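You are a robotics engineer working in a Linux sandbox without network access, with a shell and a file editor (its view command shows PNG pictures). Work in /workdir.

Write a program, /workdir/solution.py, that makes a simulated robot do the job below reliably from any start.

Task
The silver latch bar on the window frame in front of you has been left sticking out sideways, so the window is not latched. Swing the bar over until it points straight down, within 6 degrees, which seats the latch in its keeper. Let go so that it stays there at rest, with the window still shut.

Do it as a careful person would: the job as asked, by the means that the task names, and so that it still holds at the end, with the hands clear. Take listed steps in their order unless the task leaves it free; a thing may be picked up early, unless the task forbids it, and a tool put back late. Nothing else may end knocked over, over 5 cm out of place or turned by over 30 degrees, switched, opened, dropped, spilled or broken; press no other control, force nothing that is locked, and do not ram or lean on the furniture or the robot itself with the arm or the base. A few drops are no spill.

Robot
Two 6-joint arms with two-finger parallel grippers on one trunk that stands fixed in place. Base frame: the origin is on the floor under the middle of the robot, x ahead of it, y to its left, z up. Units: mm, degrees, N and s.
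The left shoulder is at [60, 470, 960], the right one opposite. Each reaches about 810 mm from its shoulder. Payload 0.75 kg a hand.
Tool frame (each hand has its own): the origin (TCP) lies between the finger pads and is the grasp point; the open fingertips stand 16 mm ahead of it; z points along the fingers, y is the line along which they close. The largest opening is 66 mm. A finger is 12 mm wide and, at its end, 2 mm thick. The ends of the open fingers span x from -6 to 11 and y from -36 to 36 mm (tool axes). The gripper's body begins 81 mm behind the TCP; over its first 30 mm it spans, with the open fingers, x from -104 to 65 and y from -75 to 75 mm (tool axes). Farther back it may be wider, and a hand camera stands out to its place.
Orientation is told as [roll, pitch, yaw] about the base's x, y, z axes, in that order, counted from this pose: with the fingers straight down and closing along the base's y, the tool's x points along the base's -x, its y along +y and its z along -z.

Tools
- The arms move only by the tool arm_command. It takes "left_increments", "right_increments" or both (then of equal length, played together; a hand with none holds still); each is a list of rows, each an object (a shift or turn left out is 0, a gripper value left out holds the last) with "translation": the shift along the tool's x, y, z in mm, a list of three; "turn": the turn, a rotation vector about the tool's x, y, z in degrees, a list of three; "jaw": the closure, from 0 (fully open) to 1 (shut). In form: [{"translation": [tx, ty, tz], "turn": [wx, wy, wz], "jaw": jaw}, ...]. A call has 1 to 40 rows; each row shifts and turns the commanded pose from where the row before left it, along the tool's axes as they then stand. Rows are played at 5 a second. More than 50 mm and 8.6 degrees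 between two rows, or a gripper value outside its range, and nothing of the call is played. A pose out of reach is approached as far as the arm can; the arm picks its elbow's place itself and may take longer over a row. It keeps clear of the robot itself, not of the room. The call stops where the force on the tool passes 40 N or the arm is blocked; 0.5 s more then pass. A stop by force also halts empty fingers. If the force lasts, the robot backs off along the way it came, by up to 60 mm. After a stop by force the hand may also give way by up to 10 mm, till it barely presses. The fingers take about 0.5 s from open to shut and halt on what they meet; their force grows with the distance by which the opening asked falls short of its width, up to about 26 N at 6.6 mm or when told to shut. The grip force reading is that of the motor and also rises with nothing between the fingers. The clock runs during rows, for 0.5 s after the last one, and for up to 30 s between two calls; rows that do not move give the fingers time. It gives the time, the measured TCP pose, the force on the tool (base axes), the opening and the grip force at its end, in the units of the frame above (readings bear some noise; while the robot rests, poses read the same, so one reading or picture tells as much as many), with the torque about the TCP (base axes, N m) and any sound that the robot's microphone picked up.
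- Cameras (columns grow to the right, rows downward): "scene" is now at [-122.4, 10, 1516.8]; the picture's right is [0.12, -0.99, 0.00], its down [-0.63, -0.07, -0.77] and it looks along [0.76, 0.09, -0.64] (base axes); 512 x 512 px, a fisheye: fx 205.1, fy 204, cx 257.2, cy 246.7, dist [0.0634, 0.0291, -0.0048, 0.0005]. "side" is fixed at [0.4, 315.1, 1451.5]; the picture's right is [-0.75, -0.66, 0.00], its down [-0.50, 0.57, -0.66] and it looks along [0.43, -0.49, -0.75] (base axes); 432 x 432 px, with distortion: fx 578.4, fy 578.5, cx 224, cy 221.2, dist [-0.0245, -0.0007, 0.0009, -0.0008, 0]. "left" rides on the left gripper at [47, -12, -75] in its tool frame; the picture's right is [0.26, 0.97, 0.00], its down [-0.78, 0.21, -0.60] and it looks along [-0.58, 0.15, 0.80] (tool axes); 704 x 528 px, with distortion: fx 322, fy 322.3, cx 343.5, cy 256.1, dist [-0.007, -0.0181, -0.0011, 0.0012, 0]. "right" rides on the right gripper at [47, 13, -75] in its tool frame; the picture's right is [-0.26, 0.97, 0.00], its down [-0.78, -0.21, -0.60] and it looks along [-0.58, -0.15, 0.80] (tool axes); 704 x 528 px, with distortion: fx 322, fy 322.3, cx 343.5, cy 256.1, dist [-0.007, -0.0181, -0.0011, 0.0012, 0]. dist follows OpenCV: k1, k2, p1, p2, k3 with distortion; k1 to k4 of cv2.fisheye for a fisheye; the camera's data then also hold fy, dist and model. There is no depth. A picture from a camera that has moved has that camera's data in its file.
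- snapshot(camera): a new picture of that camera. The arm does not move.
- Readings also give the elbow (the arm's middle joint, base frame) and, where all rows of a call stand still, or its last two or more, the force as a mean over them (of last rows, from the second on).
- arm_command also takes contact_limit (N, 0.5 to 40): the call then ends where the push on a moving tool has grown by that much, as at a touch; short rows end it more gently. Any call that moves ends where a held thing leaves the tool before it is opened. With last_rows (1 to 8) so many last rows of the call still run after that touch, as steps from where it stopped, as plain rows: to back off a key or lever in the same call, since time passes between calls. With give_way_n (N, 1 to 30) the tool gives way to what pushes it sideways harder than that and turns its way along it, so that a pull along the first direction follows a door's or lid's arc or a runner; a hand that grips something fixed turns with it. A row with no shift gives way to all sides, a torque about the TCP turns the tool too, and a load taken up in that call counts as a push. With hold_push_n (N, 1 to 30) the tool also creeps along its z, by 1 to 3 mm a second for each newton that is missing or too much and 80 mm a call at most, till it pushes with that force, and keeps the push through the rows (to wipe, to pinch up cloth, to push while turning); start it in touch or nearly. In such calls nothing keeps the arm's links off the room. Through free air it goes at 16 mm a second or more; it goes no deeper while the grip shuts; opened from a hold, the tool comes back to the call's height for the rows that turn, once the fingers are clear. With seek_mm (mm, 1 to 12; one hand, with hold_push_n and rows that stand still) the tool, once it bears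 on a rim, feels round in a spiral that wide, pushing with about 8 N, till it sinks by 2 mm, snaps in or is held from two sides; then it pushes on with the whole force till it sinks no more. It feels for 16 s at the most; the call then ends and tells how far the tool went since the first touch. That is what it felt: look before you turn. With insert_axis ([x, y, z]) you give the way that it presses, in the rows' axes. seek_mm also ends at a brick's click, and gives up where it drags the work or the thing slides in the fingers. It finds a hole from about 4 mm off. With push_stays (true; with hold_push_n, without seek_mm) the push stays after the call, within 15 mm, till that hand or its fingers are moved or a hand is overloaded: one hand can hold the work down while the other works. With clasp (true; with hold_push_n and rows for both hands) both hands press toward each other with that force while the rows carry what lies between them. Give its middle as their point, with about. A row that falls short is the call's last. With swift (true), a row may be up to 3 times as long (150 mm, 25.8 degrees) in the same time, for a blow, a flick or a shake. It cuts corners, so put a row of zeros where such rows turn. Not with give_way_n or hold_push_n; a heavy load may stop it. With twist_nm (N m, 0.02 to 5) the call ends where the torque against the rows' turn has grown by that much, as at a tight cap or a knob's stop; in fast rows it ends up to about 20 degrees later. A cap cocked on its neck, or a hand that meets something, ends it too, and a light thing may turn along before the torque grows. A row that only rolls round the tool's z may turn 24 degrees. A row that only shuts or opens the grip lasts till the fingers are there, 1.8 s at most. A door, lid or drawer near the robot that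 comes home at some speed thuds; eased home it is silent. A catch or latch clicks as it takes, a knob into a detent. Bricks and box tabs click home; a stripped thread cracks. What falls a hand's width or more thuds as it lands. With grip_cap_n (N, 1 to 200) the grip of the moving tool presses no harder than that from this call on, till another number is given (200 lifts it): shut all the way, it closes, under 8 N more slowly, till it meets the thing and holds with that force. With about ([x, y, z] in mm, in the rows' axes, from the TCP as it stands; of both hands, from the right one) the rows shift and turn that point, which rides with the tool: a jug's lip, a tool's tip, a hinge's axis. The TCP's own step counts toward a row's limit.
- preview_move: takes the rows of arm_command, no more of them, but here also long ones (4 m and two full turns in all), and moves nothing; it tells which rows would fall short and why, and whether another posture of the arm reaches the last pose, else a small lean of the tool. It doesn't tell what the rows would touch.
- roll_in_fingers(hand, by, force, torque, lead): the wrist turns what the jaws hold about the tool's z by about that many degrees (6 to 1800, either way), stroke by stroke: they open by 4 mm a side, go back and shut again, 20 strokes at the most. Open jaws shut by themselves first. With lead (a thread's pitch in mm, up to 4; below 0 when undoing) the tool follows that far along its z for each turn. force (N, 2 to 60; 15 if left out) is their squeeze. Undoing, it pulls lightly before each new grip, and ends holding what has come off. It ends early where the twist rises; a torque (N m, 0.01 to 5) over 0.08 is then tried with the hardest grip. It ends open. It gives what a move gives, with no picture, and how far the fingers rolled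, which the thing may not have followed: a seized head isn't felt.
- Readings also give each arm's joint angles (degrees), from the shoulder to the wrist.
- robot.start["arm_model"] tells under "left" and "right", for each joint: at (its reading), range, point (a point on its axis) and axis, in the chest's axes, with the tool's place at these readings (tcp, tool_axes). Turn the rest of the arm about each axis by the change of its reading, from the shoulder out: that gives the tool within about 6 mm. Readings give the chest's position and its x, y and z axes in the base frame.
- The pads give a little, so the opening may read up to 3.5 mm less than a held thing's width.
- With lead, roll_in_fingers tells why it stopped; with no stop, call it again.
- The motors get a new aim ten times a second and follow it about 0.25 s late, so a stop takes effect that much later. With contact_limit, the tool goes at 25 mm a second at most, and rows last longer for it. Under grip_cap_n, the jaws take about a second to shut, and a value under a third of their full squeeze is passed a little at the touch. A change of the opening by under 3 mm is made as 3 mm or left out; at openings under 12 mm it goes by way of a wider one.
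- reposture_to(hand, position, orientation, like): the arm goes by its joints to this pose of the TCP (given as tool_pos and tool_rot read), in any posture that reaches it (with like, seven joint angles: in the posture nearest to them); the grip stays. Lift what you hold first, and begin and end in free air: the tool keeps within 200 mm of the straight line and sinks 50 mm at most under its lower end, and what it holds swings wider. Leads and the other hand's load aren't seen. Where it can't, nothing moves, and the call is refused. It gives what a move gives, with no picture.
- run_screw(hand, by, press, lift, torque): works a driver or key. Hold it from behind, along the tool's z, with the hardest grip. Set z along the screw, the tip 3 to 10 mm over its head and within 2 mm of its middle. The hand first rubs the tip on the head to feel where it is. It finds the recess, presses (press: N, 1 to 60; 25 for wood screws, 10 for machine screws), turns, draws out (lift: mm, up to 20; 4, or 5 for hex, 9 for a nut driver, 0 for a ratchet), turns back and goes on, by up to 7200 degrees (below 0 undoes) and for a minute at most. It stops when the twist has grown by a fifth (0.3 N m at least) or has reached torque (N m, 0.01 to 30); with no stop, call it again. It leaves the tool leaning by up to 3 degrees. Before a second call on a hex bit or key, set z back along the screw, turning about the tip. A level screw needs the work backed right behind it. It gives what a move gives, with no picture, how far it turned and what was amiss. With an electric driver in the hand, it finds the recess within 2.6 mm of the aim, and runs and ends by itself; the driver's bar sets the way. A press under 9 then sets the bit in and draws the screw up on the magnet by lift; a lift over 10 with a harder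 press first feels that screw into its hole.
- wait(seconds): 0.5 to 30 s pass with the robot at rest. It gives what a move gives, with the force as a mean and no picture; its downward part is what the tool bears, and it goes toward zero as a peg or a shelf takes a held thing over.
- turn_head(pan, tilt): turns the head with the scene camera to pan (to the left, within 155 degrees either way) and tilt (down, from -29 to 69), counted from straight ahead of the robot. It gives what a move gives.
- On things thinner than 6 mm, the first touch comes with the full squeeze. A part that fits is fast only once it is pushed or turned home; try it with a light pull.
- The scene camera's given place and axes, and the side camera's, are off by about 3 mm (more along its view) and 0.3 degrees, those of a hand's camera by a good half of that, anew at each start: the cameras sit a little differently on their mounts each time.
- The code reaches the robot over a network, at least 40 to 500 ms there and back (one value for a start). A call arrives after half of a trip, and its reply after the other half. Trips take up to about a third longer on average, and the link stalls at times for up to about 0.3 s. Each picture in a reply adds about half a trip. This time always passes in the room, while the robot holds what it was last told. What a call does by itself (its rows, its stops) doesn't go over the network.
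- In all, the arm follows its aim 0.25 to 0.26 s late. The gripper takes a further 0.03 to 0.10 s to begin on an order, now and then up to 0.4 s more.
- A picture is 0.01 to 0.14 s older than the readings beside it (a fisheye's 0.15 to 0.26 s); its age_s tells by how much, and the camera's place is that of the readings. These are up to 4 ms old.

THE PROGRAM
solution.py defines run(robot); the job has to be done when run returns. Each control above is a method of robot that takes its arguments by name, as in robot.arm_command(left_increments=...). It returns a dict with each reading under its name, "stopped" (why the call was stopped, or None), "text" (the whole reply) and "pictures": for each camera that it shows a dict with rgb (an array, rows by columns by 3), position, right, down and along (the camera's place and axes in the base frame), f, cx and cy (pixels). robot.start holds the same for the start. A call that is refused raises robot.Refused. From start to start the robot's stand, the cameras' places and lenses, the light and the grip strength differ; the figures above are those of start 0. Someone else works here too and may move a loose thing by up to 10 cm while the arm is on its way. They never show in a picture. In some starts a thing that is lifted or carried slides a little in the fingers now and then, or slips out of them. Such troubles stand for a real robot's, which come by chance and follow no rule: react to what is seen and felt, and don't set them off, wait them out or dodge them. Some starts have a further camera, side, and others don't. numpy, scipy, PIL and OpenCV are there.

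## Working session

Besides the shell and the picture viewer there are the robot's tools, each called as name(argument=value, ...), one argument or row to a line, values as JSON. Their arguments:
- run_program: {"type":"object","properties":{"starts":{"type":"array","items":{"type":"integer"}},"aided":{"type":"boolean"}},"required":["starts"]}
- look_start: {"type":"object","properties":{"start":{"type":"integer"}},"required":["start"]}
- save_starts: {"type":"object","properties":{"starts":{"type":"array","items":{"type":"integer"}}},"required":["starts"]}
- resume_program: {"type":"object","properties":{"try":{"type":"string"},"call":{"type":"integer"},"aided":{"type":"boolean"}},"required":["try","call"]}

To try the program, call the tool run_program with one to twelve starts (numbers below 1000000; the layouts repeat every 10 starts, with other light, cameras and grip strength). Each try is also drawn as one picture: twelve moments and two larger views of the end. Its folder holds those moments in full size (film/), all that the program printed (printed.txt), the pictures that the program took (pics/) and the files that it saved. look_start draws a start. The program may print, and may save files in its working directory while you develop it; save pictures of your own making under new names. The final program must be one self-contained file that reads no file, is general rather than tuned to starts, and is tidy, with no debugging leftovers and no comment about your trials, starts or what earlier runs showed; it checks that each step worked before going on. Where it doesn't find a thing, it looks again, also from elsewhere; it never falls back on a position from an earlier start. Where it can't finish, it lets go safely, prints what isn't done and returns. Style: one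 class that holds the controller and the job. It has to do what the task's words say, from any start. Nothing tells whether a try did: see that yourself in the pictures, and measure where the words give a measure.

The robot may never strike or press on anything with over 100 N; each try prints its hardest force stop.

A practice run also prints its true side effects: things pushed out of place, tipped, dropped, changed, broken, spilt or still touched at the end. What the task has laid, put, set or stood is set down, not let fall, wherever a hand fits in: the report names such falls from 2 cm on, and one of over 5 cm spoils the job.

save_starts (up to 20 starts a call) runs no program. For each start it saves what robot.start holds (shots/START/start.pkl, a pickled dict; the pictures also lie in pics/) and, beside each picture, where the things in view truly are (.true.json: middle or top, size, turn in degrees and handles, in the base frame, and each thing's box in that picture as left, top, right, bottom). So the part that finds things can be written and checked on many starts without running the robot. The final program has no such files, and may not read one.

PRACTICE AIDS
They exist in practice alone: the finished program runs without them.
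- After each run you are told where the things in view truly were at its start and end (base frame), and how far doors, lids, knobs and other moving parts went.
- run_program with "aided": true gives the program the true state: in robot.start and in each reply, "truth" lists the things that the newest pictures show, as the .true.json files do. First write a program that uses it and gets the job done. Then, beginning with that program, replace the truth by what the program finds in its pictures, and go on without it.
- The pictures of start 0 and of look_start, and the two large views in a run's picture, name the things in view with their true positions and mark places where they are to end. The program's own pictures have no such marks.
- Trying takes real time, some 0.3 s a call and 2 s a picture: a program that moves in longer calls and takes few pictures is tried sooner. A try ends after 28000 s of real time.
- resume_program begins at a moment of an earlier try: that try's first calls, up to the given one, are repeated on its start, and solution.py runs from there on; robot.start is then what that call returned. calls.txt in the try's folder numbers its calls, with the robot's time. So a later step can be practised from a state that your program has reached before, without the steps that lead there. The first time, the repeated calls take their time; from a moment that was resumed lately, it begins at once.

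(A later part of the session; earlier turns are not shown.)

run_program(
  starts=[3186,15725,68036,142857,203461,318094,426650,587213,640378,735519,812642,950127],
)

```text
start 3186: the program ran to its end; ended at 87 s after 49 calls; force stops 1, the hardest at 40 N; side effects: none; picture: runs/036_start3186/film.png
truly, at the start (base frame, mm): left window handle middle [379.0, -33.0, 768.0], turned to 90.0 degrees (shut 0.0, open 90.0); left window sash middle [455.0, 370.0, 1165.0], turned to 0.0 degrees (shut 0.0, open 80.0)
truly, at the end (base frame, mm): left window handle middle [379.0, -75.0, 727.0], turned to -0.0 degrees (shut 0.0, open 90.0); left window sash middle [455.0, 370.0, 1165.0], turned to 0.0 degrees (shut 0.0, open 80.0)
truly, parts that move: left window handle turns from 0 (shut) to 90 (open) degrees: 90 at the start, -0 to 90 on the way, -0 at the end; left window sash turns from 0 (shut) to 80 (open) degrees: 0 at the start, 0 to 0 on the way, 0 at the end
Latched: the bar stands 0.7 degrees from straight down.

start 15725: the program ran to its end; ended at 68 s after 47 calls; force stops 1, the hardest at 40 N; side effects: none; picture: runs/036_start15725/film.png
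truly, at the start (base frame, mm): left window handle middle [329.0, -33.0, 768.0], turned to 90.0 degrees (shut 0.0, open 90.0); left window sash middle [405.0, 370.0, 1165.0], turned to 0.0 degrees (shut 0.0, open 80.0)
truly, at the end (base frame, mm): left window handle middle [329.0, -75.0, 727.0], turned to -0.0 degrees (shut 0.0, open 90.0); left window sash middle [405.0, 370.0, 1165.0], turned to 0.0 degrees (shut 0.0, open 80.0)
truly, parts that move: left window handle turns from 0 (shut) to 90 (open) degrees: 90 at the start, -0 to 90 on the way, -0 at the end; left window sash turns from 0 (shut) to 80 (open) degrees: 0 at the start, 0 to 0 on the way, 0 at the end
Latched: the bar stands 0.2 degrees from straight down.

start 68036: the program ran to its end; ended at 72 s after 50 calls; force stops 1, the hardest at 40 N; side effects: none; picture: runs/036_start68036/film.png
truly, at the start (base frame, mm): left window handle middle [379.0, -33.0, 768.0], turned to 90.0 degrees (shut 0.0, open 90.0); left window sash middle [455.0, 370.0, 1165.0], turned to 0.0 degrees (shut 0.0, open 80.0)
truly, at the end (base frame, mm): left window handle middle [379.0, -75.0, 727.0], turned to -0.0 degrees (shut 0.0, open 90.0); left window sash middle [455.0, 370.0, 1165.0], turned to 0.0 degrees (shut 0.0, open 80.0)
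truly, parts that move: left window handle turns from 0 (shut) to 90 (open) degrees: 90 at the start, -0 to 90 on the way, -0 at the end; left window sash turns from 0 (shut) to 80 (open) degrees: 0 at the start, 0 to 0 on the way, 0 at the end
Latched: the bar stands 0.2 degrees from straight down.

start 142857: the program ran to its end; ended at 78 s after 47 calls; force stops 1, the hardest at 40 N; side effects: none; picture: runs/036_start142857/film.png
truly, at the start (base frame, mm): left window handle middle [329.0, 17.0, 768.0], turned to 90.0 degrees (shut 0.0, open 90.0); left window sash middle [405.0, 420.0, 1165.0], turned to -0.0 degrees (shut 0.0, open 80.0)
truly, at the end (base frame, mm): left window handle middle [329.0, -25.0, 727.0], turned to -0.0 degrees (shut 0.0, open 90.0); left window sash middle [405.0, 420.0, 1165.0], turned to 0.0 degrees (shut 0.0, open 80.0)
truly, parts that move: left window handle turns from 0 (shut) to 90 (open) degrees: 90 at the start, -0 to 90 on the way, -0 at the end; left window sash turns from 0 (shut) to 80 (open) degrees: -0 at the start, -0 to -0 on the way, 0 at the end
Latched: the bar stands 0.4 degrees from straight down.

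start 203461: the program ran to its end; ended at 82 s after 47 calls; force stops 1, the hardest at 40 N; side effects: none; picture: runs/036_start203461/film.png
truly, at the start (base frame, mm): left window handle middle [329.0, 17.0, 768.0], turned to 90.0 degrees (shut 0.0, open 90.0); left window sash middle [405.0, 420.0, 1165.0], turned to 0.0 degrees (shut 0.0, open 80.0)
truly, at the end (base frame, mm): left window handle middle [329.0, -25.0, 727.0], turned to -0.0 degrees (shut 0.0, open 90.0); left window sash middle [405.0, 420.0, 1165.0], turned to 0.0 degrees (shut 0.0, open 80.0)
truly, parts that move: left window handle turns from 0 (shut) to 90 (open) degrees: 90 at the start, -0 to 90 on the way, -0 at the end; left window sash turns from 0 (shut) to 80 (open) degrees: 0 at the start, 0 to 0 on the way, 0 at the end
Latched: the bar stands 0.6 degrees from straight down.

start 318094: the program ran to its end; ended at 72 s after 48 calls; force stops 1, the hardest at 40 N; side effects: none; picture: runs/036_start318094/film.png
truly, at the start (base frame, mm): left window handle middle [329.0, 17.0, 768.0], turned to 90.0 degrees (shut 0.0, open 90.0); left window sash middle [405.0, 420.0, 1165.0], turned to 0.0 degrees (shut 0.0, open 80.0)
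truly, at the end (base frame, mm): left window handle middle [329.0, -25.0, 727.0], turned to -0.0 degrees (shut 0.0, open 90.0); left window sash middle [405.0, 420.0, 1165.0], turned to 0.0 degrees (shut 0.0, open 80.0)
truly, parts that move: left window handle turns from 0 (shut) to 90 (open) degrees: 90 at the start, -0 to 90 on the way, -0 at the end; left window sash turns from 0 (shut) to 80 (open) degrees: 0 at the start, 0 to 0 on the way, 0 at the end
Latched: the bar stands 0.2 degrees from straight down.

start 426650: the program ran to its end; ended at 69 s after 48 calls; force stops 1, the hardest at 40 N; side effects: none; picture: runs/036_start426650/film.png
truly, at the start (base frame, mm): left window handle middle [379.0, -33.0, 768.0], turned to 90.0 degrees (shut 0.0, open 90.0); left window sash middle [455.0, 370.0, 1165.0], turned to 0.0 degrees (shut 0.0, open 80.0)
truly, at the end (base frame, mm): left window handle middle [379.0, -75.0, 727.0], turned to -0.0 degrees (shut 0.0, open 90.0); left window sash middle [455.0, 370.0, 1165.0], turned to -0.0 degrees (shut 0.0, open 80.0)
truly, parts that move: left window handle turns from 0 (shut) to 90 (open) degrees: 90 at the start, -0 to 90 on the way, -0 at the end; left window sash turns from 0 (shut) to 80 (open) degrees: 0 at the start, 0 to 0 on the way, -0 at the end
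Latched: the bar stands 0.0 degrees from straight down.

start 587213: the program ran to its end; ended at 74 s after 49 calls; force stops 1, the hardest at 40 N; side effects: none; picture: runs/036_start587213/film.png
truly, at the start (base frame, mm): left window handle middle [379.0, -33.0, 768.0], turned to 90.0 degrees (shut 0.0, open 90.0); left window sash middle [455.0, 370.0, 1165.0], turned to 0.0 degrees (shut 0.0, open 80.0)
truly, at the end (base frame, mm): left window handle middle [379.0, -75.0, 727.0], turned to -0.0 degrees (shut 0.0, open 90.0); left window sash middle [455.0, 370.0, 1165.0], turned to 0.0 degrees (shut 0.0, open 80.0)
truly, parts that move: left window handle turns from 0 (shut) to 90 (open) degrees: 90 at the start, -0 to 90 on the way, -0 at the end; left window sash turns from 0 (shut) to 80 (open) degrees: 0 at the start, 0 to 0 on the way, 0 at the end
Latched: the bar stands 0.3 degrees from straight down.

start 640378: the program ran to its end; ended at 79 s after 46 calls; force stops 1, the hardest at 40 N; side effects: none; picture: runs/036_start640378/film.png
truly, at the start (base frame, mm): left window handle middle [329.0, -33.0, 768.0], turned to 90.0 degrees (shut 0.0, open 90.0); left window sash middle [405.0, 370.0, 1165.0], turned to 0.0 degrees (shut 0.0, open 80.0)
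truly, at the end (base frame, mm): left window handle middle [329.0, -75.0, 727.0], turned to -0.0 degrees (shut 0.0, open 90.0); left window sash middle [405.0, 370.0, 1165.0], turned to 0.0 degrees (shut 0.0, open 80.0)
truly, parts that move: left window handle turns from 0 (shut) to 90 (open) degrees: 90 at the start, -0 to 90 on the way, -0 at the end; left window sash turns from 0 (shut) to 80 (open) degrees: 0 at the start, 0 to 0 on the way, 0 at the end
Latched: the bar stands 0.7 degrees from straight down.

start 735519: the program ran to its end; ended at 69 s after 47 calls; force stops 1, the hardest at 40 N; side effects: none; picture: runs/036_start735519/film.png
truly, at the start (base frame, mm): left window handle middle [379.0, -33.0, 768.0], turned to 90.0 degrees (shut 0.0, open 90.0); left window sash middle [455.0, 370.0, 1165.0], turned to 0.0 degrees (shut 0.0, open 80.0)
truly, at the end (base frame, mm): left window handle middle [379.0, -75.0, 727.0], turned to -0.0 degrees (shut 0.0, open 90.0); left window sash middle [455.0, 370.0, 1165.0], turned to 0.0 degrees (shut 0.0, open 80.0)
truly, parts that move: left window handle turns from 0 (shut) to 90 (open) degrees: 90 at the start, -0 to 90 on the way, -0 at the end; left window sash turns from 0 (shut) to 80 (open) degrees: 0 at the start, 0 to 0 on the way, 0 at the end
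Latched: the bar stands 0.2 degrees from straight down.

start 812642: the program ran to its end; ended at 70 s after 48 calls; force stops 1, the hardest at 40 N; side effects: none; picture: runs/036_start812642/film.png
truly, at the start (base frame, mm): left window handle middle [329.0, -33.0, 768.0], turned to 90.0 degrees (shut 0.0, open 90.0); left window sash middle [405.0, 370.0, 1165.0], turned to 0.0 degrees (shut 0.0, open 80.0)
truly, at the end (base frame, mm): left window handle middle [329.0, -75.0, 727.0], turned to -0.0 degrees (shut 0.0, open 90.0); left window sash middle [405.0, 370.0, 1165.0], turned to 0.0 degrees (shut 0.0, open 80.0)
truly, parts that move: left window handle turns from 0 (shut) to 90 (open) degrees: 90 at the start, -0 to 90 on the way, -0 at the end; left window sash turns from 0 (shut) to 80 (open) degrees: 0 at the start, 0 to 0 on the way, 0 at the end
Latched: the bar stands 0.5 degrees from straight down.

start 950127: the program ran to its end; ended at 67 s after 47 calls; force stops 1, the hardest at 40 N; side effects: none; picture: runs/036_start950127/film.png
truly, at the start (base frame, mm): left window handle middle [329.0, 17.0, 768.0], turned to 90.0 degrees (shut 0.0, open 90.0); left window sash middle [405.0, 420.0, 1165.0], turned to 0.0 degrees (shut 0.0, open 80.0)
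truly, at the end (base frame, mm): left window handle middle [329.0, -25.0, 727.0], turned to -0.0 degrees (shut 0.0, open 90.0); left window sash middle [405.0, 420.0, 1165.0], turned to 0.0 degrees (shut 0.0, open 80.0)
truly, parts that move: left window handle turns from 0 (shut) to 90 (open) degrees: 90 at the start, -0 to 90 on the way, -0 at the end; left window sash turns from 0 (shut) to 80 (open) degrees: 0 at the start, 0 to 0 on the way, 0 at the end
Latched: the bar stands 0.7 degrees from straight down.
```

run_program(
  starts=[7406,48215,109983,176524,290871,354766,467338,521090,693457,748832,885149,931605],
)

```text
start 7406: the program ran to its end; ended at 79 s after 50 calls; force stops 2, the hardest at 40 N; side effects: none; picture: runs/037_start7406/film.png
truly, at the start (base frame, mm): left window handle middle [379.0, -33.0, 768.0], turned to 90.0 degrees (shut 0.0, open 90.0); left window sash middle [455.0, 370.0, 1165.0], turned to 0.0 degrees (shut 0.0, open 80.0)
truly, at the end (base frame, mm): left window handle middle [379.0, -75.0, 727.0], turned to 0.0 degrees (shut 0.0, open 90.0); left window sash middle [455.0, 370.0, 1165.0], turned to 0.0 degrees (shut 0.0, open 80.0)
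truly, parts that move: left window handle turns from 0 (shut) to 90 (open) degrees: 90 at the start, -0 to 90 on the way, 0 at the end; left window sash turns from 0 (shut) to 80 (open) degrees: 0 at the start, 0 to 0 on the way, 0 at the end
Latched: the bar stands 0.4 degrees from straight down.

start 48215: the program ran to its end; ended at 71 s after 48 calls; force stops 1, the hardest at 40 N; side effects: none; picture: runs/037_start48215/film.png
truly, at the start (base frame, mm): left window handle middle [329.0, -33.0, 768.0], turned to 90.0 degrees (shut 0.0, open 90.0); left window sash middle [405.0, 370.0, 1165.0], turned to 0.0 degrees (shut 0.0, open 80.0)
truly, at the end (base frame, mm): left window handle middle [329.0, -75.0, 727.0], turned to -0.0 degrees (shut 0.0, open 90.0); left window sash middle [405.0, 370.0, 1165.0], turned to 0.0 degrees (shut 0.0, open 80.0)
truly, parts that move: left window handle turns from 0 (shut) to 90 (open) degrees: 90 at the start, -0 to 90 on the way, -0 at the end; left window sash turns from 0 (shut) to 80 (open) degrees: 0 at the start, 0 to 0 on the way, 0 at the end
Latched: the bar stands 0.3 degrees from straight down.

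start 109983: the program ran to its end; ended at 74 s after 50 calls; force stops 1, the hardest at 40 N; side effects: none; picture: runs/037_start109983/film.png
truly, at the start (base frame, mm): left window handle middle [379.0, -33.0, 768.0], turned to 90.0 degrees (shut 0.0, open 90.0); left window sash middle [455.0, 370.0, 1165.0], turned to 0.0 degrees (shut 0.0, open 80.0)
truly, at the end (base frame, mm): left window handle middle [379.0, -75.0, 727.0], turned to -0.0 degrees (shut 0.0, open 90.0); left window sash middle [455.0, 370.0, 1165.0], turned to 0.0 degrees (shut 0.0, open 80.0)
truly, parts that move: left window handle turns from 0 (shut) to 90 (open) degrees: 90 at the start, -0 to 90 on the way, -0 at the end; left window sash turns from 0 (shut) to 80 (open) degrees: 0 at the start, 0 to 0 on the way, 0 at the end
Latched: the bar stands 0.7 degrees from straight down.

start 176524: the program ran to its end; ended at 87 s after 50 calls; force stops 0; side effects: none; picture: runs/037_start176524/film.png
truly, at the start (base frame, mm): left window handle middle [329.0, 17.0, 768.0], turned to 90.0 degrees (shut 0.0, open 90.0); left window sash middle [405.0, 420.0, 1165.0], turned to 0.0 degrees (shut 0.0, open 80.0)
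truly, at the end (base frame, mm): left window handle middle [329.0, -25.0, 727.0], turned to -0.0 degrees (shut 0.0, open 90.0); left window sash middle [405.0, 420.0, 1165.0], turned to 0.0 degrees (shut 0.0, open 80.0)
truly, parts that move: left window handle turns from 0 (shut) to 90 (open) degrees: 90 at the start, -0 to 90 on the way, -0 at the end; left window sash turns from 0 (shut) to 80 (open) degrees: 0 at the start, 0 to 0 on the way, 0 at the end
Latched: the bar stands 0.8 degrees from straight down.

start 290871: the program ran to its end; ended at 72 s after 49 calls; force stops 1, the hardest at 40 N; side effects: none; picture: runs/037_start290871/film.png
truly, at the start (base frame, mm): left window handle middle [329.0, 17.0, 768.0], turned to 90.0 degrees (shut 0.0, open 90.0); left window sash middle [405.0, 420.0, 1165.0], turned to 0.0 degrees (shut 0.0, open 80.0)
truly, at the end (base frame, mm): left window handle middle [329.0, -25.0, 727.0], turned to -0.0 degrees (shut 0.0, open 90.0); left window sash middle [405.0, 420.0, 1165.0], turned to 0.0 degrees (shut 0.0, open 80.0)
truly, parts that move: left window handle turns from 0 (shut) to 90 (open) degrees: 90 at the start, -0 to 90 on the way, -0 at the end; left window sash turns from 0 (shut) to 80 (open) degrees: 0 at the start, 0 to 0 on the way, 0 at the end
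Latched: the bar stands 0.5 degrees from straight down.

start 354766: the program ran to its end; ended at 70 s after 49 calls; force stops 1, the hardest at 40 N; side effects: none; picture: runs/037_start354766/film.png
truly, at the start (base frame, mm): left window handle middle [379.0, -33.0, 768.0], turned to 90.0 degrees (shut 0.0, open 90.0); left window sash middle [455.0, 370.0, 1165.0], turned to 0.0 degrees (shut 0.0, open 80.0)
truly, at the end (base frame, mm): left window handle middle [379.0, -75.0, 727.0], turned to -0.0 degrees (shut 0.0, open 90.0); left window sash middle [455.0, 370.0, 1165.0], turned to 0.0 degrees (shut 0.0, open 80.0)
truly, parts that move: left window handle turns from 0 (shut) to 90 (open) degrees: 90 at the start, -0 to 90 on the way, -0 at the end; left window sash turns from 0 (shut) to 80 (open) degrees: 0 at the start, 0 to 0 on the way, 0 at the end
Latched: the bar stands 0.5 degrees from straight down.

start 467338: the program ran to its end; ended at 77 s after 48 calls; force stops 1, the hardest at 40 N; side effects: none; picture: runs/037_start467338/film.png
truly, at the start (base frame, mm): left window handle middle [329.0, -33.0, 768.0], turned to 90.0 degrees (shut 0.0, open 90.0); left window sash middle [405.0, 370.0, 1165.0], turned to 0.0 degrees (shut 0.0, open 80.0)
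truly, at the end (base frame, mm): left window handle middle [329.0, -75.0, 727.0], turned to -0.0 degrees (shut 0.0, open 90.0); left window sash middle [405.0, 370.0, 1165.0], turned to 0.0 degrees (shut 0.0, open 80.0)
truly, parts that move: left window handle turns from 0 (shut) to 90 (open) degrees: 90 at the start, -0 to 90 on the way, -0 at the end; left window sash turns from 0 (shut) to 80 (open) degrees: 0 at the start, 0 to 0 on the way, 0 at the end
Latched: the bar stands 0.1 degrees from straight down.

start 521090: the program ran to its end; ended at 65 s after 47 calls; force stops 1, the hardest at 40 N; side effects: none; picture: runs/037_start521090/film.png
truly, at the start (base frame, mm): left window handle middle [379.0, -33.0, 768.0], turned to 90.0 degrees (shut 0.0, open 90.0); left window sash middle [455.0, 370.0, 1165.0], turned to 0.0 degrees (shut 0.0, open 80.0)
truly, at the end (base frame, mm): left window handle middle [379.0, -75.0, 727.0], turned to -0.0 degrees (shut 0.0, open 90.0); left window sash middle [455.0, 370.0, 1165.0], turned to 0.0 degrees (shut 0.0, open 80.0)
truly, parts that move: left window handle turns from 0 (shut) to 90 (open) degrees: 90 at the start, -0 to 90 on the way, -0 at the end; left window sash turns from 0 (shut) to 80 (open) degrees: 0 at the start, 0 to 0 on the way, 0 at the end
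Latched: the bar stands 0.7 degrees from straight down.

start 693457: the program ran to its end; ended at 82 s after 48 calls; force stops 1, the hardest at 40 N; side effects: none; picture: runs/037_start693457/film.png
truly, at the start (base frame, mm): left window handle middle [329.0, 17.0, 768.0], turned to 90.0 degrees (shut 0.0, open 90.0); left window sash middle [405.0, 420.0, 1165.0], turned to -0.0 degrees (shut 0.0, open 80.0)
truly, at the end (base frame, mm): left window handle middle [329.0, -25.0, 727.0], turned to -0.0 degrees (shut 0.0, open 90.0); left window sash middle [405.0, 420.0, 1165.0], turned to 0.0 degrees (shut 0.0, open 80.0)
truly, parts that move: left window handle turns from 0 (shut) to 90 (open) degrees: 90 at the start, -0 to 90 on the way, -0 at the end; left window sash turns from 0 (shut) to 80 (open) degrees: -0 at the start, -0 to -0 on the way, 0 at the end
Latched: the bar stands 0.2 degrees from straight down.

start 748832: the program ran to its end; ended at 76 s after 47 calls; force stops 1, the hardest at 40 N; side effects: none; picture: runs/037_start748832/film.png
truly, at the start (base frame, mm): left window handle middle [329.0, -33.0, 768.0], turned to 90.0 degrees (shut 0.0, open 90.0); left window sash middle [405.0, 370.0, 1165.0], turned to 0.0 degrees (shut 0.0, open 80.0)
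truly, at the end (base frame, mm): left window handle middle [329.0, -75.0, 727.0], turned to -0.0 degrees (shut 0.0, open 90.0); left window sash middle [405.0, 370.0, 1165.0], turned to 0.0 degrees (shut 0.0, open 80.0)
truly, parts that move: left window handle turns from 0 (shut) to 90 (open) degrees: 90 at the start, -0 to 90 on the way, -0 at the end; left window sash turns from 0 (shut) to 80 (open) degrees: 0 at the start, 0 to 0 on the way, 0 at the end
Latched: the bar stands 0.7 degrees from straight down.

start 885149: the program ran to its end; ended at 71 s after 46 calls; force stops 1, the hardest at 40 N; side effects: none; picture: runs/037_start885149/film.png
truly, at the start (base frame, mm): left window handle middle [379.0, -33.0, 768.0], turned to 90.0 degrees (shut 0.0, open 90.0); left window sash middle [455.0, 370.0, 1165.0], turned to 0.0 degrees (shut 0.0, open 80.0)
truly, at the end (base frame, mm): left window handle middle [379.0, -75.0, 727.0], turned to -0.0 degrees (shut 0.0, open 90.0); left window sash middle [455.0, 370.0, 1165.0], turned to 0.0 degrees (shut 0.0, open 80.0)
truly, parts that move: left window handle turns from 0 (shut) to 90 (open) degrees: 90 at the start, -0 to 90 on the way, -0 at the end; left window sash turns from 0 (shut) to 80 (open) degrees: 0 at the start, 0 to 0 on the way, 0 at the end
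Latched: the bar stands 0.0 degrees from straight down.

start 931605: the program ran to its end; ended at 76 s after 53 calls; force stops 1, the hardest at 40 N; side effects: none; picture: runs/037_start931605/film.png
truly, at the start (base frame, mm): left window handle middle [329.0, -33.0, 768.0], turned to 90.0 degrees (shut 0.0, open 90.0); left window sash middle [405.0, 370.0, 1165.0], turned to -0.0 degrees (shut 0.0, open 80.0)
truly, at the end (base frame, mm): left window handle middle [329.0, -75.0, 727.0], turned to -0.0 degrees (shut 0.0, open 90.0); left window sash middle [405.0, 370.0, 1165.0], turned to 0.0 degrees (shut 0.0, open 80.0)
truly, parts that move: left window handle turns from 0 (shut) to 90 (open) degrees: 90 at the start, -0 to 90 on the way, -0 at the end; left window sash turns from 0 (shut) to 80 (open) degrees: -0 at the start, -0 to -0 on the way, 0 at the end
Latched: the bar stands 0.5 degrees from straight down.
```

View /workdir/runs/037_start931605/film.png

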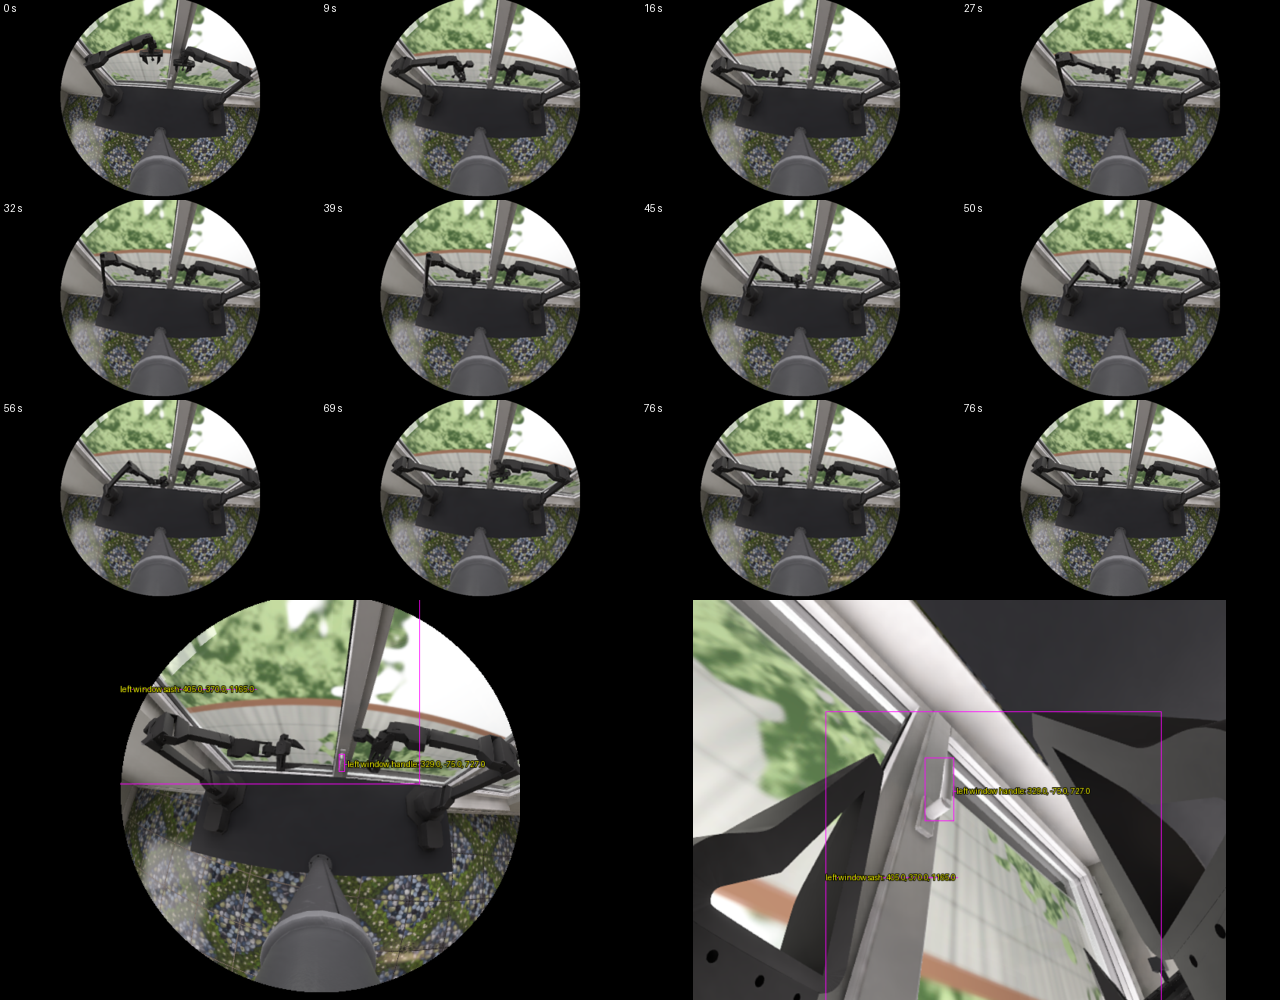

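```bash
cd /workdir && cmp solution.py runs/037_start931605/solution.py && cmp solution.py dev/final_v2.py && echo same; cat runs/03[567]_*/printed.txt | sed 's/[0-9.]\+ degrees/N degrees/' | sort | uniq -c; grep -n "#" solution.py | cut -c1-150
```

```text
same
     36 Latched: the bar stands N degrees from straight down.
21:# The handle's shape, from its pivot on the face of the sash.
29:# The robot: edges of an open fingertip (tool axes), and joint stiffness in N m/rad.
36:# The push.
37:PUSH_POSTURE = [55, 0, 0, 135, -20, -25, 0]  # forearm unrolled, wrist bent back
44:SHUTTING_FORCE = ((30, 55), (0.5, 3.5))  # at these angles of the bar, so much force toward the window
225:    sharp_edges = edge_field(smooth - smoothed(smooth, 1.2), 0.05)[1]  # blind to the shading of round things
348:        self.levellings = {hand: [] for hand in SIGN}        # joint axes, and the attitude error seen with them
349:        self.offsets = {hand: np.zeros(7) for hand in SIGN}  # what the joint readings are off by
351:        self.hand = None           # the working hand: the one on whose side the bar sticks out
352:        self.watcher = None        # the other hand, whose camera checks the work
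353:        self.pivot = None          # the handle's pivot as the working hand finds it
354:        self.watched_pivot = None  # the pivot as the other hand sees it,
355:        self.watcher_home = None   # and from where
358:        self.tip_shift = None      # how far the fingertips lie from where the hand's camera expects them
359:        self.lag = np.zeros(3)     # how far the working hand trails its aim on the way to the bar
361:    # ---- controller
457:    # ---- where the working hand and the bar meet
518:    # ---- seeing
574:            view = self.look(self.watcher, level=False)  # from the front, the window's lines hardly show the pitch
596:    # ---- the job
651:        self.pivot = self.pivot + 0.3 * aside * AHEAD  # the bar guides the notch, and so shows where it truly is
```

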